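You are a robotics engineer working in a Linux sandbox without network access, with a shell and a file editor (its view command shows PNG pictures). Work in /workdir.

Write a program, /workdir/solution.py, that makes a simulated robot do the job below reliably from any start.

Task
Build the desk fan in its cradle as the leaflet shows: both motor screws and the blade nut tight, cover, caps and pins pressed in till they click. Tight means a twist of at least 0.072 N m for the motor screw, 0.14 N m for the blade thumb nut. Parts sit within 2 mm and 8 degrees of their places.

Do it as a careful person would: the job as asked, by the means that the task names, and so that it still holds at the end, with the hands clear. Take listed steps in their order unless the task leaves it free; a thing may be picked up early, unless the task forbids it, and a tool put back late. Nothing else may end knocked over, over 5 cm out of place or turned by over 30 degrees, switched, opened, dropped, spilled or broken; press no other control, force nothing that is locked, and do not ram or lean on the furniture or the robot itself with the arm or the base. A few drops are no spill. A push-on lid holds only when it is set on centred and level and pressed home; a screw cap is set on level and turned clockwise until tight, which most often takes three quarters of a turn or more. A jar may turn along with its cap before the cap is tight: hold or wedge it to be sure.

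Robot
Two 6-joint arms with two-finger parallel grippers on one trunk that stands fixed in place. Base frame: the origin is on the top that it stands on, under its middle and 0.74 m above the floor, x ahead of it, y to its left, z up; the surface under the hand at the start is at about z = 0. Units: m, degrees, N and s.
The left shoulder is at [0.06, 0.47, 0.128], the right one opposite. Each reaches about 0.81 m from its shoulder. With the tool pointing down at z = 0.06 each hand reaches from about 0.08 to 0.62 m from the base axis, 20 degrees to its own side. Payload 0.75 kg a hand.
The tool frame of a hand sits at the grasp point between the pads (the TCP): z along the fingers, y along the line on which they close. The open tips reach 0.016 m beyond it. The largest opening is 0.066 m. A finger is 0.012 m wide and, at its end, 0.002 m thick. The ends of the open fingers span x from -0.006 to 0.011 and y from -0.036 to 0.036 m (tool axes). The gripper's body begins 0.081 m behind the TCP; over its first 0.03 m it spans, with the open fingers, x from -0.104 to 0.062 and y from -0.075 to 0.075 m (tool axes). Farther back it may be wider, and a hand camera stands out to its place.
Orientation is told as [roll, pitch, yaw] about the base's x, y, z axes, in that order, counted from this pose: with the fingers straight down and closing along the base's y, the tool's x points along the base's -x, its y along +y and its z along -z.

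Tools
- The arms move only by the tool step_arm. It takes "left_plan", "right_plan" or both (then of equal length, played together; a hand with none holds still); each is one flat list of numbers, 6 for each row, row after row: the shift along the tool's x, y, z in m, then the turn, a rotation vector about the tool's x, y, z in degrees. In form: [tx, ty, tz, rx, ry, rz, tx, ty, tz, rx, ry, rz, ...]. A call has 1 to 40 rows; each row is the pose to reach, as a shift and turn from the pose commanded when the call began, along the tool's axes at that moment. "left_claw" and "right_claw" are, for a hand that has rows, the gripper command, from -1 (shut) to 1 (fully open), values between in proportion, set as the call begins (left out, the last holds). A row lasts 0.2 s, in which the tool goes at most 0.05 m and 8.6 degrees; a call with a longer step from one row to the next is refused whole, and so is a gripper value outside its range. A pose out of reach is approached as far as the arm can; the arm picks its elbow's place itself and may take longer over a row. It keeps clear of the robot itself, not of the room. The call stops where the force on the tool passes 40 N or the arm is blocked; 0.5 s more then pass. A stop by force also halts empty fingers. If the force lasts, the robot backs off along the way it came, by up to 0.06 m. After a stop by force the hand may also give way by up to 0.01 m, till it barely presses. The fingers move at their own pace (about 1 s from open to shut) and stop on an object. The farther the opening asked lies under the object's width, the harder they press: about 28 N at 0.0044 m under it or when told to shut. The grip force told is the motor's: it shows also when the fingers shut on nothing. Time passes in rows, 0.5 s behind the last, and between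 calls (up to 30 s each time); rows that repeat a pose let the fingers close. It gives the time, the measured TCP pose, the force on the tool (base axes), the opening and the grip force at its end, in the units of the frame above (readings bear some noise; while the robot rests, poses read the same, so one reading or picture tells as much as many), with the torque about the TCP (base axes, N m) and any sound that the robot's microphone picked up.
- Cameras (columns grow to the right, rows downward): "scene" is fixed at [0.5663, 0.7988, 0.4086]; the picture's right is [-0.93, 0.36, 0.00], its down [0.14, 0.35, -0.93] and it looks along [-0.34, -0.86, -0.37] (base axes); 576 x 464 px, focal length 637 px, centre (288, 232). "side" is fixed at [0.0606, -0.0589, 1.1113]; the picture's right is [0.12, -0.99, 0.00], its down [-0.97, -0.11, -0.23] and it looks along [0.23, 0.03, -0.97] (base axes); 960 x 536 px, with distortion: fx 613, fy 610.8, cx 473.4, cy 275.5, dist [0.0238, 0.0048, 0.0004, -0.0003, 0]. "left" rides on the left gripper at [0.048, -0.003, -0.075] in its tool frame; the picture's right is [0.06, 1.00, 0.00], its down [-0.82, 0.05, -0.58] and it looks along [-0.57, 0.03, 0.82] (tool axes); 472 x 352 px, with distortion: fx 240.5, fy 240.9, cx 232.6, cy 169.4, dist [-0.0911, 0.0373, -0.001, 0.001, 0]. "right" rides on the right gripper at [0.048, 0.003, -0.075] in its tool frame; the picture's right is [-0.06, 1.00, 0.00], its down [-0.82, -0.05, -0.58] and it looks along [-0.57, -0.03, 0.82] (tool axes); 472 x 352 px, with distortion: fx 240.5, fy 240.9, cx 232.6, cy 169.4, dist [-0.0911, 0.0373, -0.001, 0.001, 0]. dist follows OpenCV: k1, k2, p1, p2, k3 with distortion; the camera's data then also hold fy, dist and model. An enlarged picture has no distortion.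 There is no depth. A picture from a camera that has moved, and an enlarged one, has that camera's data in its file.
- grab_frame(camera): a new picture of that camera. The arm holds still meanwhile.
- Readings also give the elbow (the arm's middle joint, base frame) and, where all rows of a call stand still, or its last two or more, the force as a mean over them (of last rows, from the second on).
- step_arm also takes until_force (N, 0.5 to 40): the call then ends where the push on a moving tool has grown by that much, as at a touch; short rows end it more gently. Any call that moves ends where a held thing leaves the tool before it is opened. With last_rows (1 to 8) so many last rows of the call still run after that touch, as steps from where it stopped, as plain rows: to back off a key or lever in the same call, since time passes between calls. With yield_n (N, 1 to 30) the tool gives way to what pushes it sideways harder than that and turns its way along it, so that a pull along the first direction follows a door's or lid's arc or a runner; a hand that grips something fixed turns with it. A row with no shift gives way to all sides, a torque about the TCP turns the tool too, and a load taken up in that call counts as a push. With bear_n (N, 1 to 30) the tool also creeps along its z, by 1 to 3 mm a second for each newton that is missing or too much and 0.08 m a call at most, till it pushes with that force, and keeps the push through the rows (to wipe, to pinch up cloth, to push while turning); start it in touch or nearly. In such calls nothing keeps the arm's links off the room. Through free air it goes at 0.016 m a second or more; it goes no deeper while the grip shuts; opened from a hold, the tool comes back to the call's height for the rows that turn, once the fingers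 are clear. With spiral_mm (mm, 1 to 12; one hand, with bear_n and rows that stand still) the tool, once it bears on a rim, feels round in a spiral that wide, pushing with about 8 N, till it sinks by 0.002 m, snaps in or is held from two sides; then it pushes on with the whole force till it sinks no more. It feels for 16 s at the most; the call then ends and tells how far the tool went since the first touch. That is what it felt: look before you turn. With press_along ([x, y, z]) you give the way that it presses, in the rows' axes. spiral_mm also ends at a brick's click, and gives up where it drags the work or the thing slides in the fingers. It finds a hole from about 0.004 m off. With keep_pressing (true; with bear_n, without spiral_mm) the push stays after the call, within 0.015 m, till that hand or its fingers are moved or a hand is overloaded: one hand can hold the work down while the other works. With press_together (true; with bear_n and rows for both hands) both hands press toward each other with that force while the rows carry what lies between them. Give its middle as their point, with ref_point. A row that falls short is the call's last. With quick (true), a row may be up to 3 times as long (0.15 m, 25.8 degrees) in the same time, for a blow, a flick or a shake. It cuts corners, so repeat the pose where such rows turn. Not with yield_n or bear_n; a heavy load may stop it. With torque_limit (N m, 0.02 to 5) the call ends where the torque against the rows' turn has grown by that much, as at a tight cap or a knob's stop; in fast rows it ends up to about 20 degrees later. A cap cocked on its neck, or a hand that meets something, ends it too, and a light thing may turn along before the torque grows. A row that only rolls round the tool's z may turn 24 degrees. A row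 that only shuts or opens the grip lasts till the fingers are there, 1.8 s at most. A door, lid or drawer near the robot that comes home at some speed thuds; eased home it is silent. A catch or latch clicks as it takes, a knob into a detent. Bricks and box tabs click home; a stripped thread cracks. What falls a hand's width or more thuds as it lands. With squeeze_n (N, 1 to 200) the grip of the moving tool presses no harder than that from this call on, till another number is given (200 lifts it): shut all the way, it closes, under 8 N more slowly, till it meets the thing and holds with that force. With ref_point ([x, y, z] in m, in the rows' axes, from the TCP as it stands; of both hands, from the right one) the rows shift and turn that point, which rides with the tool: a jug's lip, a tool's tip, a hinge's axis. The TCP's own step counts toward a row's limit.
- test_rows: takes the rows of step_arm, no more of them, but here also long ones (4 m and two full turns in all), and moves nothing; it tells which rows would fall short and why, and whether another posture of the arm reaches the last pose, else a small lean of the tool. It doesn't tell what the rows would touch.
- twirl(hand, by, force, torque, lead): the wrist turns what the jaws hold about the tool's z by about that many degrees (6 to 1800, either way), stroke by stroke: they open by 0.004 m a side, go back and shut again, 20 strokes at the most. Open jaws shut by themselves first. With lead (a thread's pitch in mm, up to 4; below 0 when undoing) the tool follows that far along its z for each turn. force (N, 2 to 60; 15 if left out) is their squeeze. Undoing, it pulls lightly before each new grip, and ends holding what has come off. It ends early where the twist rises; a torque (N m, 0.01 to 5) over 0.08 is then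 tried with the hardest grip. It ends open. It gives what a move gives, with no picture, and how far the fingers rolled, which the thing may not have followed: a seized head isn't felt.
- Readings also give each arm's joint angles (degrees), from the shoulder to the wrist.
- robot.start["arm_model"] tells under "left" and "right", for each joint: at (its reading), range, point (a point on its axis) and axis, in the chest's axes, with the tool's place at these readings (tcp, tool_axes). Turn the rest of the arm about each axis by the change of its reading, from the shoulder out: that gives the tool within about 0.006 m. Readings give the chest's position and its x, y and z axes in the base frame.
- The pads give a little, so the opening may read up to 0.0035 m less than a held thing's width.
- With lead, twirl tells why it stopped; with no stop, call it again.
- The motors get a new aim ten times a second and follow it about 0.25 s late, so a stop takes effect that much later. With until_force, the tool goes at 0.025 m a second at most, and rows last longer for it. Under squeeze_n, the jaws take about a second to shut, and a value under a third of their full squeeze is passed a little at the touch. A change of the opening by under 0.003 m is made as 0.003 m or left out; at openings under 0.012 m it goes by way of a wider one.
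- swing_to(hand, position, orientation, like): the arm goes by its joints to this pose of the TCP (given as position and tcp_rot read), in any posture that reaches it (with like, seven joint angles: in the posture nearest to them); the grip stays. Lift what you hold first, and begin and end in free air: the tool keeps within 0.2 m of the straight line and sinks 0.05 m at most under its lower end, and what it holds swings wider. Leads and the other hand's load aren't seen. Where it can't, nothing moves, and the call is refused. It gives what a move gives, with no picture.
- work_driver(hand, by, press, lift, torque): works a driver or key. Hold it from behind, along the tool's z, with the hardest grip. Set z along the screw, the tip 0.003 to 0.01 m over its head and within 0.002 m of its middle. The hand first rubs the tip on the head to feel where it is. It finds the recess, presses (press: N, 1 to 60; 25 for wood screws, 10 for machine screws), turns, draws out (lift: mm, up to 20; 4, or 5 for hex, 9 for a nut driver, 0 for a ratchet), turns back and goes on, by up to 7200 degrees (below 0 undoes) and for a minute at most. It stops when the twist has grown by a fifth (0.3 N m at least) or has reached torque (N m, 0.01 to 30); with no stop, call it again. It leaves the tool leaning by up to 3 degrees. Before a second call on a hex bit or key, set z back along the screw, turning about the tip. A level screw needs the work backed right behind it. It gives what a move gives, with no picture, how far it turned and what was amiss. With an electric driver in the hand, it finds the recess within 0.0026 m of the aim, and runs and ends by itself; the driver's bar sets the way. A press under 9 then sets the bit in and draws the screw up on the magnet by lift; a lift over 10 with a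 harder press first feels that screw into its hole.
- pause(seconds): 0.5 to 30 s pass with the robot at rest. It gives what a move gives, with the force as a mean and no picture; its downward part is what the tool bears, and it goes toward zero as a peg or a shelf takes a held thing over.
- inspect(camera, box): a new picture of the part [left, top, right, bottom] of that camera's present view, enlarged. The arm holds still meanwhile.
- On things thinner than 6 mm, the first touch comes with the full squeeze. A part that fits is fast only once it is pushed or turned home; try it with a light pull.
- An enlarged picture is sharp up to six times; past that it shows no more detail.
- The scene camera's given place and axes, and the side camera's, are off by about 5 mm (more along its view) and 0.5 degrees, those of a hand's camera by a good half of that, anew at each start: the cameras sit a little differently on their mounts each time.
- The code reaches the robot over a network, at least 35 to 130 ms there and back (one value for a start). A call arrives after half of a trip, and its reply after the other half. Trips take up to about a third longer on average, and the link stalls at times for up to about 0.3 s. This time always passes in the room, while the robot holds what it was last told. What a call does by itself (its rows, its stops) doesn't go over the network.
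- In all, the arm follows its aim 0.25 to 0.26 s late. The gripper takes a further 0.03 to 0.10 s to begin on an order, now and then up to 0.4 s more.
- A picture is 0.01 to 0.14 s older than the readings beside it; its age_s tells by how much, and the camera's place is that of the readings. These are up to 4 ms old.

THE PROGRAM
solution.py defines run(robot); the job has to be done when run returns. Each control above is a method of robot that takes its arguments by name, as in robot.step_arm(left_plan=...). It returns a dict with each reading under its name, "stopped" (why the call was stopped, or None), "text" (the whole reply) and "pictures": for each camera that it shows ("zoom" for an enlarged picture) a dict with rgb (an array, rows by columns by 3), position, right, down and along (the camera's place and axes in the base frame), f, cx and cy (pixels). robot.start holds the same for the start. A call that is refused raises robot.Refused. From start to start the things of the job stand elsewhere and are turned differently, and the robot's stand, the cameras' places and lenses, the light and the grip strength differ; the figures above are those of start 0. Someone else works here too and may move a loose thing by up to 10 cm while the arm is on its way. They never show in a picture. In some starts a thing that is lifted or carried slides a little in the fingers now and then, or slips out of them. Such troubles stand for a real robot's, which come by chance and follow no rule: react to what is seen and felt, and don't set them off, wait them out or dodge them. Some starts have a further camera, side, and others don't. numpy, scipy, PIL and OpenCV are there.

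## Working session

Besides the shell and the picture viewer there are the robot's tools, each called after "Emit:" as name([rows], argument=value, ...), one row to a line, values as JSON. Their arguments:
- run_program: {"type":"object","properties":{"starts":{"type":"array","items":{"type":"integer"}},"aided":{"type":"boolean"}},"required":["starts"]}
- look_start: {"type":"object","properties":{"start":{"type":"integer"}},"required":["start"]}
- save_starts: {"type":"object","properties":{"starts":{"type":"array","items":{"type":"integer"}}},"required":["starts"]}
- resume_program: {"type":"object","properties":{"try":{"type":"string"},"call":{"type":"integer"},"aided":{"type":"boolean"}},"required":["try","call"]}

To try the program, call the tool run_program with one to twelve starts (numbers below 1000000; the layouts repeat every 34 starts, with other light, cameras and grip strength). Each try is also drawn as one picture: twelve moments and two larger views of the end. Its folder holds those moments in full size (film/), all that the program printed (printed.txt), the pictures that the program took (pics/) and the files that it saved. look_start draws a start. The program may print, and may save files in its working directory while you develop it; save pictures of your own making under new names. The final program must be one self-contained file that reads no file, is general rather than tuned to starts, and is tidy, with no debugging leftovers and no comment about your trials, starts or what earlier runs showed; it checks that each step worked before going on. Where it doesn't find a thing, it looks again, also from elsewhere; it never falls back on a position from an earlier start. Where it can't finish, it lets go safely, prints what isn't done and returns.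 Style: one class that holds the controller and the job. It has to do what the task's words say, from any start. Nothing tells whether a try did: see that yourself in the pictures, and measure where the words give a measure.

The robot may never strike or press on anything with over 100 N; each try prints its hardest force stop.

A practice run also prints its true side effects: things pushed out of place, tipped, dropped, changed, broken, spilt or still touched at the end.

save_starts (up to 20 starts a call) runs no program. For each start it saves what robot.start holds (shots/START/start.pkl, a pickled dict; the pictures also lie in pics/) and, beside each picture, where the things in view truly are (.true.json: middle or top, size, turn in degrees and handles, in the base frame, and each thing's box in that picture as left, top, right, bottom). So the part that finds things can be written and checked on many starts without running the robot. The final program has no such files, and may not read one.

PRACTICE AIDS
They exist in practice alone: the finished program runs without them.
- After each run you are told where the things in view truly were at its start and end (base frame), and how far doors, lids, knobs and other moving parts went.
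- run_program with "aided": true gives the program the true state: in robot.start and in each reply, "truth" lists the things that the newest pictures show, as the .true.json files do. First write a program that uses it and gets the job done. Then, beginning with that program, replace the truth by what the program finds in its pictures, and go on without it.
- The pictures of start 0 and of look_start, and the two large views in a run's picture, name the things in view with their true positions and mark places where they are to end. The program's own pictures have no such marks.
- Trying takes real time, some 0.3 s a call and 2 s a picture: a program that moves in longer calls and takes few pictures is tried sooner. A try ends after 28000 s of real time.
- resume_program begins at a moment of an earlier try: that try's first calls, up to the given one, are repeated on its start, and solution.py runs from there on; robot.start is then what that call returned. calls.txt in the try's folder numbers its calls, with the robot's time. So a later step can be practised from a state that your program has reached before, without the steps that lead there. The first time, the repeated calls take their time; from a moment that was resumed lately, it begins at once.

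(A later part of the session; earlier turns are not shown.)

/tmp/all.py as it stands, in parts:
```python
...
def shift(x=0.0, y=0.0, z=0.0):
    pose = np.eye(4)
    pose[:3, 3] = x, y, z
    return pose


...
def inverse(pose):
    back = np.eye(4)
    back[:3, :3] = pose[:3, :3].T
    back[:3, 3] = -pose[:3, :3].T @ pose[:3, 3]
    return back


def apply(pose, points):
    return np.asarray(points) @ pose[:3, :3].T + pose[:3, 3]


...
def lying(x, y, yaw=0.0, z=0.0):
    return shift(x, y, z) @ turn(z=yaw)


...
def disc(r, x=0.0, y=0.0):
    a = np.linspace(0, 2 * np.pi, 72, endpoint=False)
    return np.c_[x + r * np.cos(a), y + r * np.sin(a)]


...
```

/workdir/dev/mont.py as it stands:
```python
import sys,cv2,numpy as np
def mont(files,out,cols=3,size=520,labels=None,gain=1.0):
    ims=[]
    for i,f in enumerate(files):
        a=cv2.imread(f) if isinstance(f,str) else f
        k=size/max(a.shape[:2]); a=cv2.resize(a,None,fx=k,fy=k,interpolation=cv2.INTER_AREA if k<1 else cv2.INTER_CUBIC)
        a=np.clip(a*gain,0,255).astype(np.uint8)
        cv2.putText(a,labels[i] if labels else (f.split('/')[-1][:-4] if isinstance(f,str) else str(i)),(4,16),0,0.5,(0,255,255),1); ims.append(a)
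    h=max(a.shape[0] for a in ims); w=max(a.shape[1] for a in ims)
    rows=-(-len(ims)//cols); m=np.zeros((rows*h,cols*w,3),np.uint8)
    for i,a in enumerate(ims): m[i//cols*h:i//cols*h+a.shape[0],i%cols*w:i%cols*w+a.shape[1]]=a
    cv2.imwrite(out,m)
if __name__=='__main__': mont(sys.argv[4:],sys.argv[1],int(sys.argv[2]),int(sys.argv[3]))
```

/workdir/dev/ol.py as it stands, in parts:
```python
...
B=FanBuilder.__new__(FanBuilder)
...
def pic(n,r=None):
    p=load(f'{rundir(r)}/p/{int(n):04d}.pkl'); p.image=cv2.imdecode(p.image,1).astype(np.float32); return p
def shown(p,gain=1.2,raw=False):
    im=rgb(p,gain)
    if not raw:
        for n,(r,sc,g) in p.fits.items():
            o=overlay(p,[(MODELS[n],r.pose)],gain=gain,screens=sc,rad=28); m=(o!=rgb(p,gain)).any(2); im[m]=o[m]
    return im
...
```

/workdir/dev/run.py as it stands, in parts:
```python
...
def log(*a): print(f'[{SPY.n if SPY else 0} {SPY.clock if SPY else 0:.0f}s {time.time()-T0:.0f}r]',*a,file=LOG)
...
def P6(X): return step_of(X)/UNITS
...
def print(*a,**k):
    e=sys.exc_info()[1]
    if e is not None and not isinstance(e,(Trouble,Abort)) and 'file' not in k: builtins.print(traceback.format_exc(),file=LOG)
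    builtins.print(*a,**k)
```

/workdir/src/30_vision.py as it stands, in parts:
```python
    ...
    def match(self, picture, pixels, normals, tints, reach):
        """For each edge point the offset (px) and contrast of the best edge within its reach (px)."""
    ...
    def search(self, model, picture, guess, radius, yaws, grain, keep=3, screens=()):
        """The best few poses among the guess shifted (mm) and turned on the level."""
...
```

View /workdir/v/a.png

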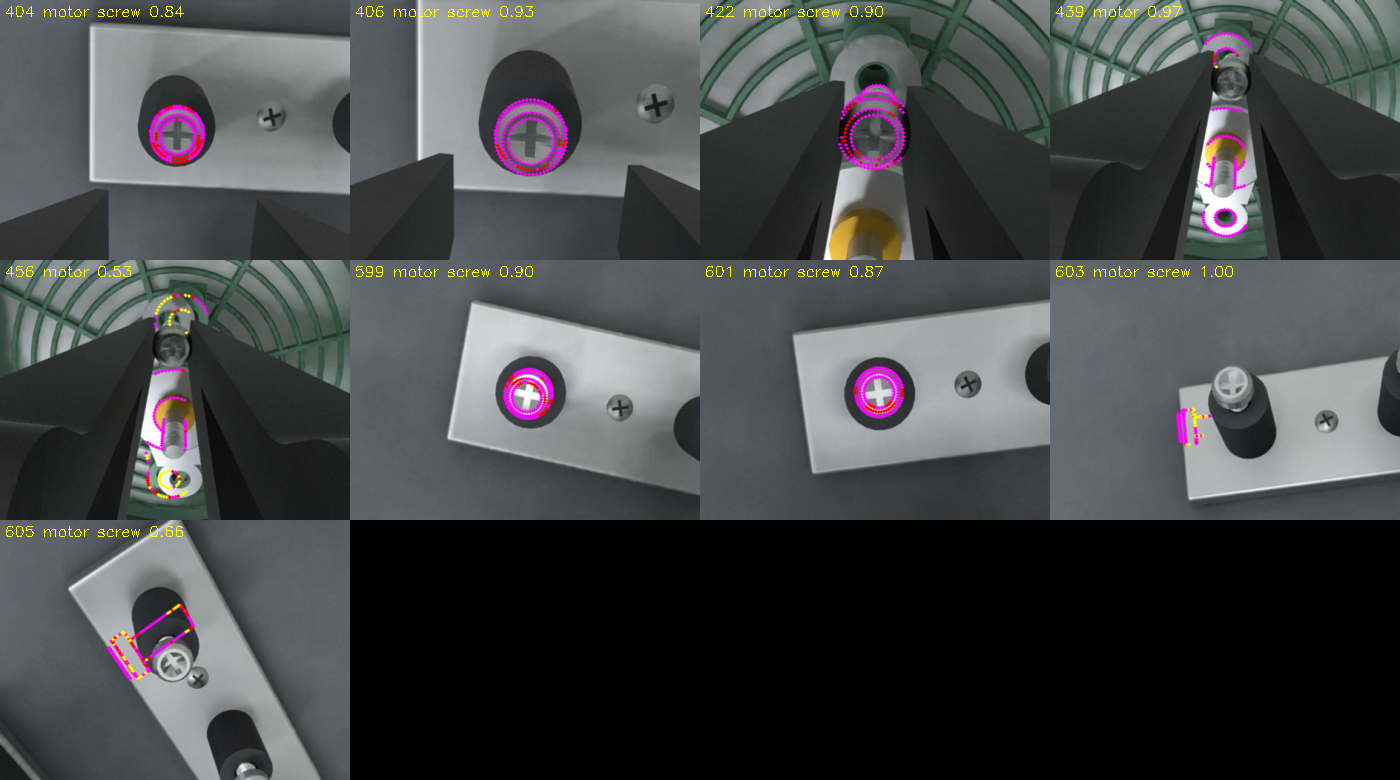

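```bash
cd /workdir; grep -n -A22 "def screw_drawing" src/12_parts.py; grep -n -A22 "def motor_drawing" src/12_parts.py;  grep -n -A28 "def housing_drawing" src/12_parts.py; sed -n 125,173p src/12_parts.py; cat dev/see.py; cat dev/py
```

```text
50:def screw_drawing():
51-    rims = [rim(ANY, z, disc(r)) for z, r in ((17, 2.85), (17, 3.6), (15.7, 4.5), (12.9, 4.5), (0.8, 2.4))]
52-    return drawing(0.5, (), [post(4.5, 12.9, 15.7, ANY), post(2.48, 0.8, 12.9, ANY)], rims)
53-
54-
55-def rotor_drawing():
56-    blade = [(27, -17, 1.6), (49.2, -22.2, 1.6), (59.2, -14.7, 1.6), (59.9, 11.9, 10), (51.2, 16.9, 10), (13, 0.6, 10)]
57-    lines = [(LIGHT, *edge) for edge in round_about(blade, 5) + round_about(np.c_[disc(13)[1:11], [10] * 10], 5)]
58-    faces = [(6, None, face) for face in round_about([(13, -4), (56, 0), (59.9, 11.9), (51.2, 16.9), (13, 0.6)], 5)]
59-    return drawing(1.5, faces + [(10, None, disc(13))], (), lines + [rim(LIGHT, 10, disc(3)[::-1])])
60-
61-
62-def nut_drawing():
63-    a = np.linspace(0, 2 * np.pi, 120, endpoint=False)
64-    lobes = (12.4 + 0.58 * np.cos(10 * a))[:, None] * np.c_[np.cos(a), np.sin(a)]
65-    return drawing(1, [(14, ORANGE, lobes), (2.5, ORANGE, lobes)], [post(12.8, 2.5, 14, ORANGE)])
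66-
67-
68-def battery_drawing():
69-    return drawing(1.5, [(18, ROSY, oblong(-20.1, 20.1, -8.2, 8.2)), (17.5, None, oblong(-32.5, 32.5, -9.2, 9.2))],
70-                   [((-30, y, 9), (30, y, 9), 9.2, 9.2, TEAL) for y in (9.2, -9.2)])
71-
72-
30:def motor_drawing():
31-    ear = disc(7.2, 26)[np.r_[-22:23]]
32-    faces = [(24.3, ANY, disc(13.2)), (24.3, None, disc(14)), (27.1, BRASS, disc(5.9)), (46, None, disc(3)),
33-             (0, DARK, disc(14))]
34-    lines = []
35-    for s in (1, -1):
36-        wing = np.vstack([(10, -9.1), (20, -7.1), ear, (20, 7.1), (10, 9.1)])
37-        faces.append((21.4, None, s * wing, disc(3.3, 26 * s)))
38-        lines += [(LIGHT, *np.c_[s * ear, [21.4] * len(ear)]), rim(LIGHT, 21.4, disc(3.3, 26 * s)[::-1]),
39-                  (LIGHT, (12 * s, -9.1 * s, 21.4), (20 * s, -7.1 * s, 21.4)),
40-                  (LIGHT, (20 * s, 7.1 * s, 21.4), (12 * s, 9.1 * s, 21.4))]
41-    return drawing(1, faces, [post(3, 29, 44, ANY)], lines)
42-
43-
44-def tipped_motor_drawing():
45-    tubes = [post(14, 1.3, 23.7, ANY), post(3, 27.4, 45.5, ANY), post(5.7, 24.3, 27.4, BRASS)]
46-    rims = [rim(ANY, z, disc(r)) for z, r in ((1.3, 14.1), (5, 14), (24.2, 13.6), (27.4, 5.7), (45.5, 2.9))]
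47-    return drawing(1, (), tubes, rims)
48-
49-
50-def screw_drawing():
51-    rims = [rim(ANY, z, disc(r)) for z, r in ((17, 2.85), (17, 3.6), (15.7, 4.5), (12.9, 4.5), (0.8, 2.4))]
52-    return drawing(0.5, (), [post(4.5, 12.9, 15.7, ANY), post(2.48, 0.8, 12.9, ANY)], rims)
20:def housing_drawing():
21-    shell = oblong(-70, 70, -99, 99, 6)
22-    faces = [(46, LIGHT, shell, oblong(-66.8, 66.8, -37.8, 95.7, 1), oblong(-66.8, 66.8, -95.7, -41, 1)),
23-             (0.9, GREEN, shell), (39, None, oblong(-69, 69, -98, -39)),
24-             (38.2, LIGHT, disc(66.6, 0, 29), disc(64.15, 0, 29)), (15.1, LIGHT, disc(17.3, 0, 29), disc(15, 0, 29))]
25-    faces += [(46, LIGHT, disc(7.5, 58 * a, 29 + 58 * b), disc(3.5, 58 * a, 29 + 58 * b)) for a, b in CORNERS]
26-    faces += [(22.2, LIGHT, disc(6.1, x, 29), disc(2.8, x, 29)) for x in (26, -26)]
27-    return drawing(1.5, faces)
28-
29-
30-def motor_drawing():
31-    ear = disc(7.2, 26)[np.r_[-22:23]]
32-    faces = [(24.3, ANY, disc(13.2)), (24.3, None, disc(14)), (27.1, BRASS, disc(5.9)), (46, None, disc(3)),
33-             (0, DARK, disc(14))]
34-    lines = []
35-    for s in (1, -1):
36-        wing = np.vstack([(10, -9.1), (20, -7.1), ear, (20, 7.1), (10, 9.1)])
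37-        faces.append((21.4, None, s * wing, disc(3.3, 26 * s)))
38-        lines += [(LIGHT, *np.c_[s * ear, [21.4] * len(ear)]), rim(LIGHT, 21.4, disc(3.3, 26 * s)[::-1]),
39-                  (LIGHT, (12 * s, -9.1 * s, 21.4), (20 * s, -7.1 * s, 21.4)),
40-                  (LIGHT, (20 * s, 7.1 * s, 21.4), (12 * s, 9.1 * s, 21.4))]
41-    return drawing(1, faces, [post(3, 29, 44, ANY)], lines)
42-
43-
44-def tipped_motor_drawing():
45-    tubes = [post(14, 1.3, 23.7, ANY), post(3, 27.4, 45.5, ANY), post(5.7, 24.3, 27.4, BRASS)]
46-    rims = [rim(ANY, z, disc(r)) for z, r in ((1.3, 14.1), (5, 14), (24.2, 13.6), (27.4, 5.7), (45.5, 2.9))]
47-    return drawing(1, (), tubes, rims)
48-
    """
    balls = [np.c_[model.points, np.full(len(model.points), MM)][::max(len(model.points) // 70, 1)]]
    balls += [np.linspace((*a, ra), (*b, rb), 4) for a, b, ra, rb, _ in model.tubes]
    balls = np.vstack(balls)
    return SimpleNamespace(name=name, model=model, blocks=np.array(blocks, float), balls=balls, fold=fold, level=level,
                           radius=(norm(balls[:, :2]) + balls[:, 3]).max(),
                           hold=np.array(hold) * MM, width=width * MM, spare=spare * MM, lies=lies, holds=holds,
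                           closings=np.arange(0, 360, 15) if closings is None else closings)


def round_block(r, top):
    return 0, 0, 0, r, r, r, top


CRADLE = cradle_drawing()
LEAFLET = drawing(5, (), (), [(LIGHT, (85, 210, 152), (0, 210, 5), (0, -210, 5), (85, -210, 152))])
WHIRL = drawing(5, [(10, LIGHT, disc(61))])
ACROSS = (0, 180)
HOUSING = part("housing", housing_drawing(), [(0, 0, 0, 70, 99, 6, 46)], 1, 43, (0, 29, 6.5), 34.6,
               closings=(0, 180, 20, 160, 200, 340, 40, 140, 220, 320))
# Once the housing is in the cradle, the fingers may go between its walls.
HOLLOW = np.array([(0, 0, 0, 70, 99, 6, 3), (0, -68.5, 0, 69, 29.5, 0, 39), (0, 29, 0, 17.3, 17.3, 17.3, 15)]
                  + [(x, 0, 0, 1.6, 97, 0, 46) for x in (68.4, -68.4)]
                  + [(0, y, 0, 68, 1.6, 0, 46) for y in (97.4, -39.4, -97.4)]
                  + [(58 * a, 29 + 58 * b, 0, 9, 9, 9, 46) for a, b in CORNERS]
                  + [(x, 29, 0, 6, 6, 6, 22) for x in (26, -26)]
                  + [(x, 29 + y, 30 * i, 1.4, 18, 0, 38) for i, (x, y) in enumerate(disc(65)[::6])])
MOTOR = part("motor", motor_drawing(), [round_block(14, 27), (0, 0, 0, 33.2, 7.2, 7, 21.4), round_block(3, 46)], 2, 23,
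             (0, 0, 14.5), 28, closings=(0, 180, 12, 168, 192, 348))
TIPPED_MOTOR = part("tipped motor", tipped_motor_drawing(), [round_block(14, 46)], 0, 14, (0, 0, 37), 6, 12,
                    lies=[(14, 90), (22, 90)], holds=[(38, 6, 4, 50, 0), (9, 28, 3, 10, 3)])
SCREW = part("motor screw", screw_drawing(), [round_block(4.5, 17)], 0, 4, (0, 0, 12.5), 9, 10,
             lies=[(3.7, 80), (11.7, 80), (8.1, 180)], holds=[(14.3, 9, 3, 50, 0)])
BLADES = [(*apply(turn(z=yaw), (x, y, 0))[:2], yaw, length, width, 4, 10) for yaw in range(0, 360, 72)
          for x, y, length, width in ((49, -2.5, 11, 19.5), (29, -4, 10, 13))]
ROTOR = part("rotor", rotor_drawing(), [round_block(20, 10), *BLADES], 5, 6, (0, 0, 6), 26, 6)
NUT = part("blade nut", nut_drawing(), [round_block(13, 14)], 10, 13, (0, 0, 4), 25.5, closings=np.arange(0, 360, 18))
BATTERY = part("battery", battery_drawing(), [(0, 0, 0, 33, 18.5, 6, 18)], 2, 13, (0, 0, 5.5), 37, closings=ACROSS)
BOARD = part("speed board", board_drawing(), [(0, 0, 0, 22, 17, 0, 13), round_block(3, 28)], 2, 3,
             (0, 0, 4.5), 16.4, 12)
COVER = part("battery cover", cover_drawing(), [(0, 0, 0, 70, 28.5, 6, 19)], 1, 19, (0, 0, 9), 57, 9, ACROSS)
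WHEEL = part("speed wheel cap", wheel_drawing(), [round_block(14, 13)], 0, 11, (0, 0, 4), 27.6)
GUARD = part("front guard", guard_drawing(), [(0, 0, 0, 70, 70, 6, 19), round_block(20, 28)], 4, 21, (0, 0, 21.5), 40)
PIN = part("push pin", pin_drawing(), [round_block(6.5, 32)], 0, 5, (0, 0, 27), 12.9, 10,
           lies=[(5, 80), (13, 80), (8, 97), (11, 63), (16, 180)],
           holds=[(27, 12.9, 4.5, 50, 0), (27, 12.9, 2, 50, 3), (18, 5.4, 3.5, 50, 2), (10, 5.4, 2.5, 50, 4),
                  (5.5, 5.4, 2, 50, 6), (27.6, 9, -2.3, 50, 5)])
HUB = part("hub cap", hub_drawing(), [round_block(19.1, 11)], 0, 10, (0, 0, 4), 38.2)
DRIVER = part("electric driver", driver_drawing(), [(0, 0, 0, 21, 21, 5, 220)], 1, 220, (0, 0, 157), 42, 24)
"""see.py RUN cols size n1 n2 a-b ... : montage of recorded pictures with their fits (suffix r: raw)"""
from ol import *
r=sys.argv[1] if sys.argv[1]!='.' else None; N=sorted(int(f[:-4]) for f in os.listdir(rundir(r)+'/p')); ims=[];L=[]
for a in sys.argv[4:]:
    raw=a.endswith('r'); a=a.rstrip('r'); lo,hi=map(int,a.split('-')) if '-' in a else (int(a),)*2
    for n in N:
        if lo<=n<=hi: p=pic(n,r); ims.append(shown(p,raw=raw)); L.append(f'{n} '+' '.join(f'{k} {v[0].share:.2f}' for k,v in p.fits.items()))
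mont(ims,'/workdir/v/a.png',int(sys.argv[2]),int(sys.argv[3]),L)
#!/bin/bash
# runs python from stdin inside dev with ol imported
cd /workdir/dev; (echo "from ol import *"; cat) > /workdir/dev/_t.py; python3 /workdir/dev/_t.py "$@"
```

```bash
cd /workdir; cat > /tmp/st.py <<'E'
import glob,re,collections
C=collections.Counter()
for f in sorted(glob.glob('runs/0[6-9]*_start*/log.txt')):
    L=open(f).read().split('\n'); cur=None; out=[]
    for l in L:
        if '>> insert' in l:
            cur=[] if 'insert motor screw' in l and ' 24.' in l or 'insert motor screw' in l and ' 23.' in l else None
            if cur is not None: out.append(cur)
        elif cur is not None:
            m=re.search(r'settle (\S+)',l)
            if m: s=m.group(1)
            m=re.search(r'lower (\S+) off.*xy \[(.*)\]',l)
            if m: cur.append(f'{s}/{m.group(1)}')
        if '>> pick' in l or '=====' in l: cur=None
    for o in out: C[len(o)]+=1
    if any(len(o)>1 for o in out): print(f.split('/')[1],out)
print(C)
E
python3 /tmp/st.py
```

```text
079_start52 [['0.25/-0.5'], ['0.44/6.0', '0.37/6.3', '0.03/6.2', '0.52/6.5', '0.50/-1.2']]
079_start56 [['0.40/0.0'], ['0.12/7.8', '1.04/-0.6']]
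084_start84 [['0.74/7.5', '0.36/-0.4'], ['0.24/-1.0']]
085_start105 [[], ['0.44/7.9', '0.36/7.7', '0.47/8.0', '0.44/-0.2'], ['0.25/-0.3']]
086_start86 [['0.88/7.8', '0.20/5.6', '0.49/7.7', '0.41/8.2', '1.02/5.1', '0.44/8.0', '0.30/8.2', '0.08/8.3', '0.78/8.3', '0.40/8.4', '0.36/8.5', '0.42/8.5', '0.40/8.5']]
Counter({1: 106, 0: 9, 2: 2, 5: 1, 4: 1, 13: 1})
```

```bash
cd /workdir; cat > /tmp/st2.py <<'E'
import glob,re,collections,numpy as np
R=collections.defaultdict(list)
for f in sorted(glob.glob('runs/0[7-9]*_start*/log.txt')):
    L=open(f).read().split('\n'); part=None; prev=None; n0=0
    for l in L:
        m=re.match(r'\[(\d+) ',l)
        if not m: continue
        n=int(m.group(1))
        if '>> insert' in l: part=re.search(r'insert ([a-z ]+)',l).group(1).strip()
        if '>> pick' in l or '=====' in l: part=None
        m=re.search(r'settle (\S+)',l)
        if m and part: R[part].append((float(m.group(1)),n-n0-1))
        n0=n
for p,v in R.items():
    v=np.array(v); print(p,len(v),'unconverged',(v[:,1]>=10).sum(),'res>0.45',(v[:,0]>.45).sum(),'>0.7',(v[:,0]>.7).sum(),'mean tries',v[:,1].mean().round(1))
E
python3 /tmp/st2.py; dev/jt 086_start86 423 435
```

```text
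electric driver 45 unconverged 16 res>0.45 15 >0.7 13 mean tries 6.6
rotor 42 unconverged 17 res>0.45 14 >0.7 10 mean tries 6.7
blade nut 323 unconverged 9 res>0.45 193 >0.7 54 mean tries 2.4
battery 47 unconverged 6 res>0.45 5 >0.7 2 mean tries 4.6
housing 48 unconverged 17 res>0.45 14 >0.7 11 mean tries 6.0
motor 54 unconverged 24 res>0.45 26 >0.7 15 mean tries 7.2
motor screw 139 unconverged 46 res>0.45 41 >0.7 16 mean tries 6.4
speed board 48 unconverged 8 res>0.45 5 >0.7 4 mean tries 4.5
battery cover 97 unconverged 16 res>0.45 33 >0.7 13 mean tries 5.7
speed wheel cap 69 unconverged 8 res>0.45 21 >0.7 7 mean tries 6.0
front guard 45 unconverged 13 res>0.45 12 >0.7 8 mean tries 5.8
push pin 280 unconverged 42 res>0.45 101 >0.7 42 mean tries 5.6
hub cap 64 unconverged 17 res>0.45 22 >0.7 10 mean tries 7.1
tipped motor 2 unconverged 2 res>0.45 1 >0.7 1 mean tries 10.0
424 left insert n2 p0 | goal -62.3 45.9 50.7 9.6 80.9 116.4 | got-goal -0.06 -0.38 0.59 0.05 -0.47 0.04 | aim-got 0.20 0.46 0.26 -0.12 -0.07 -0.10
425 left settle n1 p0 | goal -62.3 45.9 50.7 9.6 80.9 116.4 | got-goal -0.01 -0.06 0.50 0.02 -0.38 0.06 | aim-got 0.18 0.24 0.04 -0.11 -0.00 -0.17
426 left settle n1 p0 | goal -62.3 45.9 50.7 9.6 80.9 116.4 | got-goal 0.04 0.09 0.28 0.05 -0.20 0.03 | aim-got 0.13 0.13 -0.03 -0.15 0.05 -0.16
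427 left settle n1 p0 | goal -62.3 45.9 50.7 9.6 80.9 116.4 | got-goal 0.09 0.12 -0.92 -0.05 0.80 -0.14 | aim-got 0.05 -1.34 0.22 -0.09 -0.24 0.01
428 left settle n1 p0 | goal -62.3 45.9 50.7 9.6 80.9 116.4 | got-goal 0.08 -0.02 0.02 -0.03 -0.22 -0.09 | aim-got -0.12 -1.35 0.24 -0.07 0.09 0.14
429 left settle n1 p0 | goal -62.3 45.9 50.7 9.6 80.9 116.4 | got-goal -0.05 -0.08 0.04 -0.00 0.12 0.11 | aim-got -0.03 -1.27 0.19 -0.10 0.01 0.03
430 left settle n1 p0 | goal -62.3 45.9 50.7 9.6 80.9 116.4 | got-goal -0.05 -0.10 0.02 -0.00 0.15 0.11 | aim-got 0.00 -1.18 0.15 -0.10 -0.18 -0.14
431 left settle n1 p0 | goal -62.3 45.9 50.7 9.6 80.9 116.4 | got-goal -0.05 -0.07 0.72 -0.04 -0.23 0.12 | aim-got 0.04 0.32 0.01 -0.07 -0.31 -0.23
432 left settle n1 p0 | goal -62.3 45.9 50.7 9.6 80.9 116.4 | got-goal -0.04 0.15 0.30 -0.08 -0.06 -0.24 | aim-got 0.05 0.11 -0.11 0.01 -0.25 0.02
433 left settle n1 p0 | goal -62.3 45.9 50.7 9.6 80.9 116.4 | got-goal 0.01 0.17 -0.32 -0.09 0.09 -0.11 | aim-got 0.02 -1.46 -0.17 0.06 -0.02 0.17
434 left settle n1 p0 | goal -62.3 45.9 50.7 9.6 80.9 116.4 | got-goal 0.01 0.12 -0.35 0.05 0.14 0.37 | aim-got 0.03 -1.42 0.15 0.06 -0.09 -0.19
435 left lower n2 p1 | goal -62.3 46.1 51.4 9.6 80.0 116.3 | got-goal 0.06 -0.27 0.00 -0.14 -0.13 -0.12 | aim-got -0.05 -0.84 0.44 -0.37 -0.00 -0.05
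```

```bash
cd /workdir; cat src/42_survey.py; sed -n 36,56p src/50_things.py; cat dev/ol.py | head -60; grep -h "locate motor screw" runs/0[78]*/log.txt | grep False | cut -c1-170 | head -40
```

```text
    # ---------------------------------------------------------------- survey

    def go_and_see(self, arm, target, distance, floor, slant=(0, 0), scatter=14):
        """Takes the arm to a free posture in which its camera sees the target; tells whether there was one.

        floor: the least height of the tool. scatter: how far (degrees) the slant may stray.
        """
        self.park(self.other(arm))
        best = (np.inf, None)
        for attempt in range(260):
            if attempt > 90 and best[1] is not None:
                break
            away = self.random.normal(0, scatter * (0.4 + attempt / 130), 2)
            far = distance * self.random.uniform(0.92, 1.08 + attempt / 1000)
            pose = self.eye_pose(arm, target, far, self.random.uniform(-180, 180), away + slant)
            goal = posture(arm.base, pose)
            if goal is None or pose[2, 3] < floor or goal[2] < 30 * DEG:
                continue
            cost = norm(away) / 10 + np.abs(goal - self.angles(arm)).max() * 0.5
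            if cost < best[0] and self.room(arm, goal, width=OPEN).min() > 0.022:
                sight = np.linspace(target, (pose @ arm.mount)[:3, 3], 12)[4:]
                if self.gaps(sight).min() > 0.012:
                    best = (cost, goal)
        if best[1] is not None:
            self.travel(arm, best[1], rest=3)
            if arm.width < 0.05:
                self.set_claw(arm, OPEN)
        return best[1] is not None

    def nearer(self, point):
        """Both arms, the one nearer to the point first."""
        return sorted(self.arms, key=lambda arm: norm(arm.base[:2, 3] - point[:2]))

    def panorama(self, arm):
        """Four enlarged pictures of what lies beyond the fingers, joined into one."""
        tiles = [self.snap(arm, arm.size * corner, arm.size * np.add(corner, 0.35))
                 for corner in itertools.product((0.18, 0.47), (0.02, 0.31))]
        whole, size = SimpleNamespace(**vars(tiles[-1])), np.array(tiles[0].image.shape[1::-1])
        rays = np.array([(np.array([(0, 0), size]) - tile.centre) / tile.f for tile in tiles])
        low, high = np.sort(rays[:, 0], 0)[1], np.sort(rays[:, 1], 0)[-2]
        whole.centre, total = -low * whole.f, 0
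        fade = np.outer(*(np.minimum(np.arange(n), np.arange(n)[::-1]) + 0.01 for n in size[::-1])).astype(np.float32)
        for tile in tiles:
            scale = whole.f / tile.f
            layers = np.dstack([tile.image * fade[..., None], fade])
            total = total + cv2.warpAffine(layers, np.c_[np.eye(2) * scale, whole.centre - tile.centre * scale],
                                           ((high - low) * whole.f).astype(int))
        whole.image = np.round(total[..., :3] / np.maximum(total[..., 3:], 1e-6)).astype(np.uint8)
        return whole

    def note_leaflet(self, pictures):
        """Narrows the room kept for the leaflet to where it stands."""
        guesses = [guess for picture in pictures
                   for guess in self.search(LEAFLET, picture, shift(0.195), 60, range(-12, 13), 4, 2)]
        fits = [self.fit(LEAFLET, pictures, guess, (30, 30, 1, 0.3, 0.3, 5), 8) for guess in guesses]
        best = max(fits, key=lambda fit: fit.count, default=None)
        if best and best.share > 0.7 and best.count > 60:
            self.blocks["leaflet"] = np.array([(*apply(best.pose, (0.1 + 0.006 * i, 0, 0))[:2] / MM, heading(best.pose),
                                                102 - 6 * i, 213, 0, 26 + 20.8 * i) for i in range(13)])

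    def sweep(self, spots):
        """Overlapping pictures of the bench round the spots."""
        pictures = []
        for arm in self.arms:
            for x, y in spots:
                if (y > 0) == (arm is self.left) and self.go_and_see(arm, (x, y, 0), 0.29, 0.12):
                    pictures.append(self.panorama(arm))
        return pictures
    def the(self, part):
        return self.all_of(part)[0]

    @staticmethod
    def middle(thing):
        return apply(thing.pose, thing.part.model.middle)

    def screens(self, arm, thing):
        """The other things that may hide some of the thing from the arm's camera."""
        screens = [(CRADLE, shift())] * bool(thing.part.lies)
        for other in self.things:
            if arm.load is not None and other is arm.load.thing:
                if other is not thing:
                    screens.append((other.part.model, self.tool(arm) @ arm.load.pose))
            elif other is not thing and other.name in self.blocks:
                apart = norm(other.pose[:2, 3] - thing.pose[:2, 3])
                if apart < other.part.radius + thing.part.radius + 0.03:
                    screens.append((WHIRL if other.part is ROTOR and other.fitted else other.part.model, other.pose))
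        return screens

    def close_up(self, arm, part, pose, margin):
"""offline helpers for the world-frame code"""
import sys; sys.path.insert(0,'/workdir/dev')
import run as RUNMOD
from run import *
from mont import mont
from scipy.spatial import cKDTree
import inspect as _i
B=FanBuilder.__new__(FanBuilder)
def ck(name):
    b=FanBuilder.__new__(FanBuilder); b.__dict__.update(pickle.load(open(f'/workdir/ck/{name}.pkl','rb'))[1]); return b
def defaults(fn): return {k:v.default for k,v in _i.signature(fn).parameters.items()}
def overlay(p,items,scale=1,gain=1.0,crop=None,screens=(),rad=14):
    im=cv2.resize(np.clip(p.image*gain,0,255).astype(np.uint8)[:,:,::-1],None,fx=scale,fy=scale,interpolation=cv2.INTER_CUBIC).copy(); al=[]
    for m,X in items:
        P,D,W=B.edges(m,X,p,screens)
        if not len(P): continue
        u,n,s=B.outline(p,X,P,D); o,c=B.match(p,u,n,W,np.maximum(0.7e-3*s,1.5)); al.append(u)
        for a,oo,cc,ss in zip(u,o,c,s):
            ok=cc>2.5 and abs(oo)<3*np.hypot(.25,.08e-3*ss)
            cv2.circle(im,tuple(np.round(((a+.5)*scale-.5)*16).astype(int)),rad,(255,0,255) if ok else (0,0,255) if cc>2.5 else (0,255,255),-1,cv2.LINE_AA,4)
    if crop is not None and al:
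        u=np.vstack(al)*scale; lo=np.maximum(u.min(0)-crop,0).astype(int); hi=(u.max(0)+crop).astype(int); im=im[lo[1]:hi[1],lo[0]:hi[0]]
    return im.copy()
def rgb(p,gain=1): return np.clip(p.image*gain,0,255).astype(np.uint8)[:,:,::-1].copy()
def refine(fn,par,free,views,reach=(1.5,1.0,0.7,0.5,0.5),slack=(30,30,30,8,8,8),sig=2.0):
    """views: list of [pictures, pose]; fits the parameters named in free together with the poses"""
    par=dict(par); p0=np.array([par[k] for k in free],float)
    for rc in reach:
        m=fn(**par); ms=[fn(**dict(par,**{k:par[k]+1e-3})) for k in free]
        H=np.eye(len(free))/sig**2; g=(p0-[par[k] for k in free])/sig**2
        for v in views:
            r=B.fit(m,v[0],v[1],slack,rc); v[1]=r.pose; v[2:]=[r]
            A=[];b=[];w=[]
            for p in v[0]:
                P,D,W=B.edges(m,v[1],p)
                if not len(P): continue
                u,n,s=B.outline(p,v[1],P,D); o,c=B.match(p,u,n,W,np.maximum(rc*1e-3*s,1.5))
                cols=[]
                for m2 in ms:
                    P2,_,_=B.edges(m2,v[1],p); d,i=cKDTree(P2).query(P)
                    u2=B.project(p,apply(v[1],P2[i]))[0]; cols.append(np.where(d<2e-5,((u2-u)*n).sum(1)/s*1e6,0))
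                for k in range(6):
                    e=np.zeros(6); e[k]=1e-6; u2=B.project(p,apply(v[1]@motion(e),P))[0]; cols.append(((u2-u)*n).sum(1)/s*1e6)
                A.append(np.array(cols).T); b.append(o/s*1e3); nz=np.hypot(.25/s*1e3,.08)
                w.append(np.clip((c-1)/4,0,1)*np.clip(1-(o/s*1e3/np.maximum(rc,4*nz))**2,0,1)**2/(3*nz)**2)
            if not A: continue
            A=np.vstack(A);b=np.concatenate(b);w=np.concatenate(w); N=A.T@(A*w[:,None]); r=A.T@(w*b); k=len(free)
            N[k:,k:]+=np.diag(1/(np.array(slack)*np.r_[1,1,1,[17.45]*3])**2)
            S=N[:k,k:]@np.linalg.inv(N[k:,k:]); H+=N[:k,:k]-S@N[k:,:k]; g=g+r[:k]-S@r[k:]
        d=np.linalg.solve(H,g)
        for k,x in zip(free,d): par[k]+=float(x)
    sd=np.sqrt(np.diag(np.linalg.inv(H)))
    print(', '.join(f'{k}={par[k]:.2f}({s:.2f})' for k,s in zip(free,sd)),'| share',[round(float(v[2].share),2) for v in views])
    return par
def unpack(p): p.image=p.image.astype(np.float32); return p
def closeups(name,starts=(0,5)):
    return [(t,unpack(p)) for S in starts for t,p in pickle.load(open(f'/workdir/data/close{S}.pkl','rb')) if name in t['name']]
def survey(S): return [unpack(p) for p in pickle.load(open(f'/workdir/data/sv{S}.pkl','rb'))]
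def rect(p,X,z,xr,yr,s=0.15,grid=10,gain=1.0):
    xs=np.arange(xr[0],xr[1],s); ys=np.arange(yr[1],yr[0],-s)
[2000 3961s 2066r] locate motor screw 11 False share 0.45 ex 0.26 n 108 moved [ 0.46 -0.11 -0.48  0.07  2.55 -0.01] ERR [-99.1  70.3  38.1]
[500 758s 580r] locate motor screw 12 False share 0.82 ex 0.52 n 167 moved [-3.33  2.71 -0.51  8.55 11.14  0.01] ERR [-0.7 -0.9  0.4]
[551 1068s 760r] locate motor screw 11 False share 0.76 ex 0.45 n 157 moved [ 0.18  0.18 -1.94  1.72 -1.54  0.01] ERR [-0.7 -0.7  0.4]
[451 879s 666r] locate motor screw 11 False share 0.78 ex 0.40 n 146 moved [-0.36 -0.21 -1.03  0.05 -0.02  0.  ] ERR [ 0.1  0.  -0.5]
[456 739s 601r] locate motor screw 12 False share 0.80 ex 0.50 n 157 moved [ 2.07  2.23  1.3   7.96 -6.31 -0.02] ERR [-0.5  0.5  0.5]
[471 732s 615r] locate motor screw 12 False share 0.89 ex 0.56 n 164 moved [-1.43  0.18 -1.98  0.26  0.31 -0.  ] ERR [-1.2 -0.1  0.5]
[699 1247s 1018r] locate motor screw 11 False share 0.89 ex 0.59 n 170 moved [ 0.21  0.74 -0.13  2.56 -2.54  0.03] ERR [0.1 0.2 0. ]
[688 1215s 1035r] locate motor screw 11 False share 0.87 ex 0.52 n 168 moved [-1.67 -0.94 -0.82 -1.88  4.17  0.04] ERR [ 1.7 -0.5  0.5]
[388 673s 580r] locate motor screw 11 False share 0.83 ex 0.37 n 154 moved [-0.33  0.18 -0.48 -0.08 -0.07  0.  ] ERR [ 0.1  0.  -0.5]
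[553 867s 676r] locate motor screw 12 False share 0.64 ex 0.34 n 126 moved [ 0.62 -0.1   0.6  -0.84 -0.68  0.  ] ERR [-1.  -0.1  2.2]
[599 954s 667r] locate motor screw 11 False share 0.90 ex 0.55 n 158 moved [-0.31 -1.02 -5.52 -3.66 -3.09 -0.03] ERR [ 0.1  0.1 -0. ]
[601 957s 668r] locate motor screw 11 False share 0.87 ex 0.55 n 178 moved [  4.28  -0.4   -2.95  -0.56 -11.52   0.01] ERR [ 0.1  0.1 -0. ]
```

```bash
cd /workdir; dev/py <<'E'
import glob,re
rows=[]
for f in sorted(glob.glob('/workdir/runs/0[7-9]*_start*/log.txt')):
    run=f.split('/')[3]
    for l in open(f):
        m=re.match(r'\[(\d+) .*locate motor screw \d+ (\w+) share (\S+) ex (\S+) n (\d+).*ERR \[(.*)\]',l)
        if m: rows.append((run,int(m.group(1)),m.group(2)=='True',float(m.group(3)),float(m.group(4)),np.array(m.group(6).split(),float)))
ex=np.array([r[4] for r in rows]); print(len(rows),np.percentile(ex,[1,5,10,25,50,75]))
ims=[];L=[]
for r in rows:
    if not r[2]:
        try: p=pic(r[1],r[0])
        except Exception as e: print(r,e); continue
        ims+= [shown(p,raw=True),shown(p)]; L+=[f'{r[0]} {r[1]}',f'{r[4]}']
mont(ims,'/workdir/v/a.png',6,260,L)
E
sed -n 60,100p dev/ol.py
```

```text
279 [0.3  0.55 0.64 0.69 0.73 0.77]
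    xs=np.arange(xr[0],xr[1],s); ys=np.arange(yr[1],yr[0],-s)
    G=np.stack(np.meshgrid(xs,ys),-1); P=np.concatenate([G,np.full(G.shape[:2]+(1,),z)],-1)/1000
    u=B.project(p,apply(X,P))[0].astype(np.float32)
    im=np.clip(cv2.remap(p.image,u,None,cv2.INTER_CUBIC)[:,:,::-1]*gain,0,255).astype(np.uint8).copy(); o=im.copy()
    if grid:
        for x in np.arange(np.ceil(xr[0]/grid)*grid,xr[1],grid):
            i=int(round((x-xr[0])/s)); cv2.line(o,(i,0),(i,len(ys)),(0,0,255),1); [cv2.putText(m,'%g'%x,(i+2,len(ys)-4),0,0.4,(0,255,255)) for m in(im,o)]
        for y in np.arange(np.ceil(yr[0]/grid)*grid,yr[1],grid):
            i=int(round((yr[1]-y)/s)); cv2.line(o,(0,i),(len(xs),i),(0,0,255),1); [cv2.putText(m,'%g'%y,(2,i-2),0,0.4,(0,255,255)) for m in(im,o)]
    return cv2.addWeighted(im,0.75,o,0.25,0)
def ray(p,u):
    C=inverse(p.view); return C[:3,3],unit(C[:3,:3]@np.r_[(np.array(u)-p.centre)/p.f,1])
def tri(*obs):
    A=np.zeros((3,3)); b=np.zeros(3)
    for p,u in obs:
        o,d=ray(p,u); M=np.eye(3)-np.outer(d,d); A+=M; b+=M@o
    return np.linalg.solve(A,b)
def bp(p,u,z):
    o,d=ray(p,u); return o+d*(z-o[2])/d[2]
def ck(name):
    b=FanBuilder.__new__(FanBuilder); b.__dict__.update(load(f'/workdir/ck/{name}.pkl')[1]); b.blocks['spares']=np.array(BENCH['spares'],float); [t.__dict__.setdefault('tried',[]) for t in b.things]; return b
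def rundir(r=None): return f'/workdir/runs/{r}' if r and os.path.isdir(f'/workdir/runs/{r}') else sorted(glob.glob(f'/workdir/runs/{r or ""}*'))[-1]
def pic(n,r=None):
    p=load(f'{rundir(r)}/p/{int(n):04d}.pkl'); p.image=cv2.imdecode(p.image,1).astype(np.float32); return p
def shown(p,gain=1.2,raw=False):
    im=rgb(p,gain)
    if not raw:
        for n,(r,sc,g) in p.fits.items():
            o=overlay(p,[(MODELS[n],r.pose)],gain=gain,screens=sc,rad=28); m=(o!=rgb(p,gain)).any(2); im[m]=o[m]
    return im
def world(S):
    """an offline builder on a saved start, with the things from the truth"""
    from truths import truth
    st=pickle.load(open(f'/workdir/shots/{S}/start.pkl','rb')); b=FanBuilder(SimpleNamespace(start=st)); off=truth(S)[1]
    for a in b.arms:
        a.errors[:2]=-off[:2]-(-.293,.02); a.base,a.zeros,a.mount=b.geometry(a,a.errors); a.read=PARKED*(a.side,1,1,1,1,1)
    b.note_stands(); RUNMOD.START=S; things_from_truth(b); return b
KEYS=dict(housing=HOUSING,eared=MOTOR,rotor=ROTOR,nut=NUT,pack=BATTERY,board=BOARD,cover=COVER,wheel=WHEEL,guard=GUARD,pin=PIN,hub=HUB)
def true_at(S,P):
    from truths import truth
    k=next(k for k,p in KEYS.items() if p is P); return [t for t in truth(S)[0] if k in t['name']]
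```

View /workdir/v/a.png

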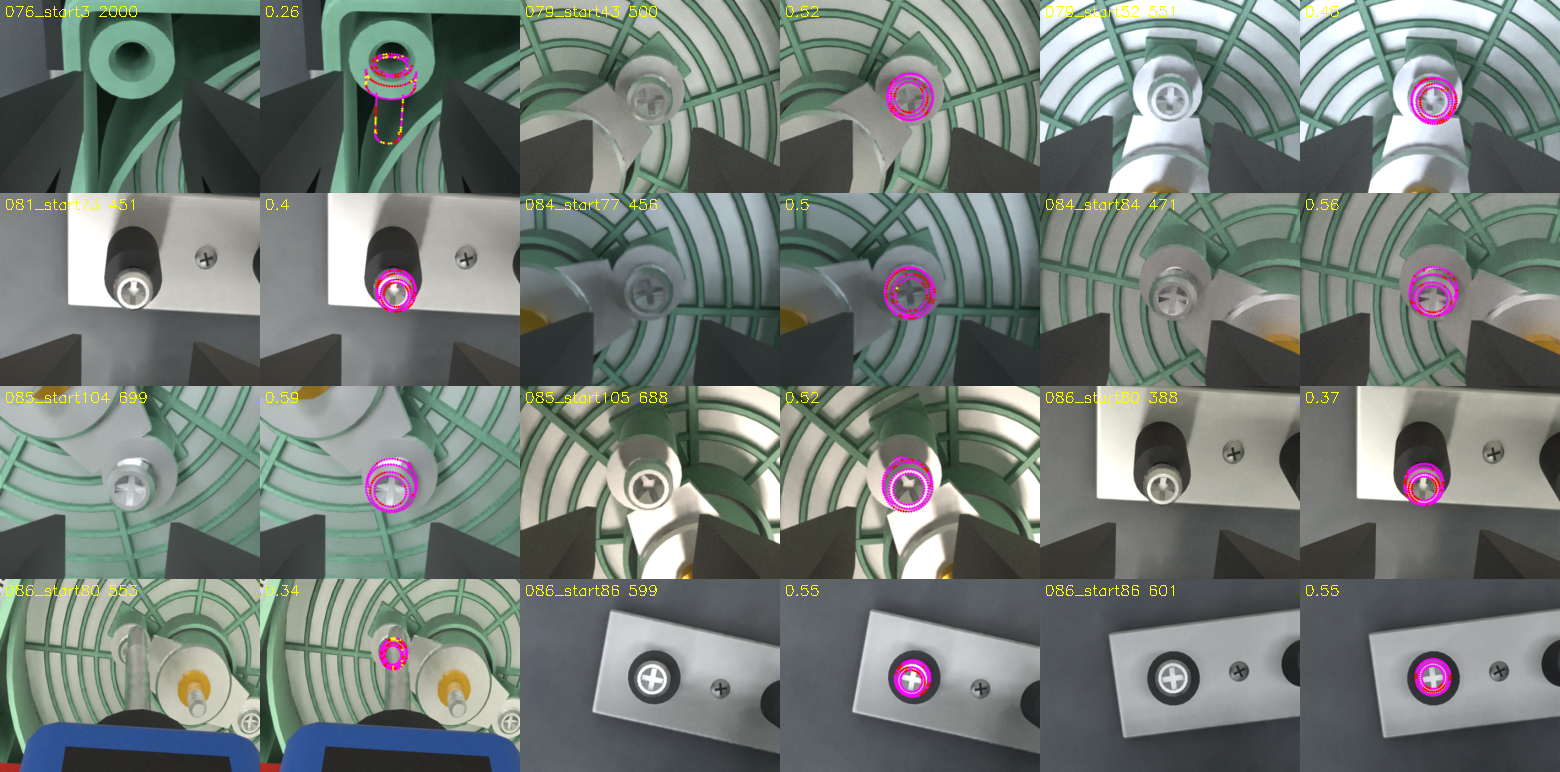

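```bash
cd /workdir; cat > dev/screwtest.py <<'E'
from ol import *
import glob,re
rows=[]
for f in sorted(glob.glob('/workdir/runs/0[7-9]*_start*/log.txt')):
    run=f.split('/')[3]
    for l in open(f):
        m=re.match(r'\[(\d+) .*locate motor screw \d+ (\w+) share (\S+) ex (\S+) n (\d+).*ERR \[(.*)\]',l)
        if m: rows.append((run,int(m.group(1)),m.group(2)=='True',float(m.group(3)),float(m.group(4)),np.array(m.group(6).split(),float)))
def polish(p,best,screens,prior,slack):
    fits=[best]
    for d in disc(0.6*MM)[::12]:
        for dz in (0,):
            fits.append(B.fit(SCREW.model,[p],shift(*d,dz)@best.pose,slack,0.8,screens,prior))
    return max(fits,key=lambda f:f.merit)
if __name__=='__main__':
  for r in rows:
    if r[4]<0.63:
        p=pic(r[1],r[0]); best,screens,prior=p.fits['motor screw']
        out=[]
        for slack in ((8,8,1.5,.4,.4,.01),(8,8,3,4,4,.01)):
            up=lying(*apply(prior,(0,0,.016))[:2],0,prior[2,3])
            h=apply(best.pose,(0,0,.016)); g=shift(*(h-apply(up,(0,0,.016)))*(1,1,0))@up
            b0=B.fit(SCREW.model,[p],g,slack,1.2,screens,up)
            b1=polish(p,b0,screens,up,slack); b2=polish(p,b1,screens,up,slack)
            out.append(f'{b0.exact:.2f} {b1.exact:.2f} {b2.exact:.2f} {P6(inverse(up)@b2.pose)}')
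        b3=polish(p,best,screens,prior,(8,8,3,4,4,.01))
        print(r[:5],*out,f'{b3.exact:.2f}',sep=' | ')
E
cd dev; python3 screwtest.py
```

```text
('076_start3', 735, True, 0.67, 0.34) | 0.30 0.32 0.32 [ 0.44 -0.69 -0.15  0.06  0.04 -0.  ] | 0.28 0.33 0.35 [-1.2  -1.03 -0.58 -1.99  4.63  0.  ] | 0.35
('076_start3', 737, True, 0.59, 0.3) | 0.29 0.32 0.32 [-0.06  1.14  0.81  0.05  0.09 -0.  ] | 0.30 0.30 0.30 [ 0.43  1.8   0.28  4.41 -2.66 -0.01] | 0.35
('076_start3', 1998, True, 0.51, 0.25) | 0.24 0.30 0.30 [-0.58  2.34  0.35  0.03 -0.3   0.  ] | 0.28 0.31 0.33 [-0.31  2.74  0.55  5.69 -3.21 -0.02] | 0.32
('076_start3', 2000, False, 0.45, 0.26) | 0.28 0.28 0.28 [-0.12 -1.   -0.1  -0.01  0.23  0.  ] | 0.26 0.29 0.29 [-0.05 -1.51  0.06 -1.47  1.09  0.01] | 0.30
('076_start3', 2001, True, 0.59, 0.29) | 0.32 0.32 0.32 [ 0.25  0.82 -0.04  0.01 -0.03 -0.  ] | 0.30 0.35 0.35 [ 0.29  0.91 -0.54  0.9   2.23  0.  ] | 0.35
('079_start43', 500, False, 0.82, 0.52) | 0.79 0.79 0.79 [ 0.44  0.47  0.07  0.06 -0.03  0.  ] | 0.77 0.77 0.77 [ 0.61  0.58  0.15  0.5  -0.71 -0.  ] | 0.65
('079_start52', 551, False, 0.76, 0.45) | 0.44 0.80 0.81 [ 0.28  0.61  0.16  0.12  0.03 -0.  ] | 0.40 0.71 0.74 [ 0.09  0.38  0.18 -0.56  0.74  0.01] | 0.64
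('079_start56', 361, True, 0.93, 0.59) | 0.73 0.73 0.73 [ 0.03 -0.15  0.35 -0.03  0.06  0.  ] | 0.71 0.71 0.71 [-1.3   0.92  1.    3.29  4.03  0.  ] | 0.69
('079_start56', 363, True, 0.9, 0.59) | 0.69 0.69 0.69 [ 0.03  0.03  0.35 -0.   -0.02 -0.  ] | 0.71 0.71 0.71 [-0.17  0.19  0.71  0.02 -0.04 -0.  ] | 0.64
('081_start70', 428, True, 0.85, 0.61) | 0.63 0.63 0.63 [ 0.24 -0.19  0.05  0.1   0.28 -0.  ] | 0.60 0.60 0.60 [-0.35 -0.31  0.13 -0.24  2.53 -0.01] | 0.61
('081_start72', 378, True, 0.87, 0.62) | 0.68 0.68 0.68 [ 0.18 -0.15  0.22 -0.09 -0.03 -0.  ] | 0.69 0.69 0.69 [ 0.21 -0.2   0.38 -0.27 -0.35 -0.  ] | 0.62
('081_start73', 451, False, 0.78, 0.4) | 0.36 0.79 0.79 [ 0.45  0.52  0.3   0.06 -0.06 -0.  ] | 0.38 0.76 0.76 [ 0.61  0.16  0.32 -1.11 -0.67  0.01] | 0.76
('081_start73', 468, True, 0.87, 0.58) | 0.66 0.66 0.66 [-0.31 -0.27  0.13 -0.02  0.12 -0.  ] | 0.63 0.63 0.63 [-1.35 -0.28  0.43  0.18  3.63 -0.  ] | 0.61
('081_start73', 470, True, 0.86, 0.61) | 0.66 0.68 0.68 [-0.12 -0.51  0.15 -0.11  0.04  0.  ] | 0.62 0.61 0.62 [-1.31 -0.96  0.57 -1.49  3.9  -0.  ] | 0.62
('084_start77', 456, False, 0.8, 0.5) | 0.76 0.76 0.76 [ 0.19 -0.7   0.07  0.01  0.05 -0.  ] | 0.76 0.76 0.76 [ 0.1  -0.75  0.1  -0.12  0.35  0.  ] | 0.67
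('084_start84', 471, False, 0.89, 0.56) | 0.77 0.77 0.77 [ 0.24 -0.34  0.17  0.11 -0.25  0.  ] | 0.77 0.77 0.77 [ 0.38 -0.36  0.31 -0.1  -0.82 -0.  ] | 0.65
('085_start103', 904, True, 0.84, 0.53) | 0.14 0.18 0.18 [ 0.17 -1.38 -0.33 -0.04  0.08  0.  ] | 0.17 0.18 0.18 [-0.58  0.97 -2.45 -3.18  0.04  0.01] | 0.55
('085_start103', 906, True, 0.9, 0.56) | 0.26 0.30 0.30 [ 0.3  -1.07  0.02 -0.04 -0.02 -0.  ] | 0.28 0.30 0.30 [ 0.48 -0.59 -0.63 -4.87  0.79 -0.01] | 0.58
('085_start104', 699, False, 0.89, 0.59) | 0.68 0.68 0.68 [ 0.27 -0.25  0.08  0.05  0.04  0.  ] | 0.64 0.64 0.64 [-0.4  -0.51  0.18 -0.92  2.44  0.02] | 0.59
('085_start105', 688, False, 0.87, 0.52) | 0.80 0.81 0.81 [ 0.03 -0.52  0.13  0.14 -0.02  0.  ] | 0.82 0.82 0.82 [ 0.13 -0.57  0.19 -0.01 -0.34  0.  ] | 0.58
('085_start106', 529, True, 0.9, 0.61) | 0.79 0.79 0.79 [ 0.69  0.39 -0.14  0.09 -0.41  0.  ] | 0.69 0.69 0.69 [ 0.88 -0.66 -0.73 -2.77 -1.02 -0.  ] | 0.61
('086_start80', 388, False, 0.83, 0.37) | 0.82 0.82 0.82 [-0.18  0.54  0.26 -0.01 -0.1   0.  ] | 0.81 0.81 0.81 [ 0.24  0.52  0.63 -0.13 -1.15  0.  ] | 0.81
('086_start80', 404, True, 0.93, 0.62) | 0.77 0.77 0.77 [-0.09  0.18  0.3   0.03 -0.05 -0.  ] | 0.77 0.77 0.77 [ 0.2   0.42  0.75  0.47 -0.76 -0.  ] | 0.62
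('086_start80', 553, False, 0.64, 0.34) | 0.40 0.40 0.40 [ 0.75 -0.68 -0.14 -0.    0.14  0.  ] | 0.42 0.42 0.42 [ 0.72 -0.23 -1.47  0.78 -0.54  0.  ] | 0.34
('086_start86', 599, False, 0.9, 0.55) | 0.48 0.71 0.71 [ 0.39 -0.36 -0.1  -0.14 -0.14  0.  ] | 0.42 0.54 0.54 [ 1.34 -1.04 -1.54 -2.5  -3.46  0.01] | 0.55
('086_start86', 601, False, 0.87, 0.55) | 0.48 0.64 0.64 [ 0.09 -0.37 -0.12 -0.27  0.14  0.  ] | 0.54 0.54 0.54 [ 1.42 -0.37 -1.6  -0.32 -3.95 -0.01] | 0.55
```

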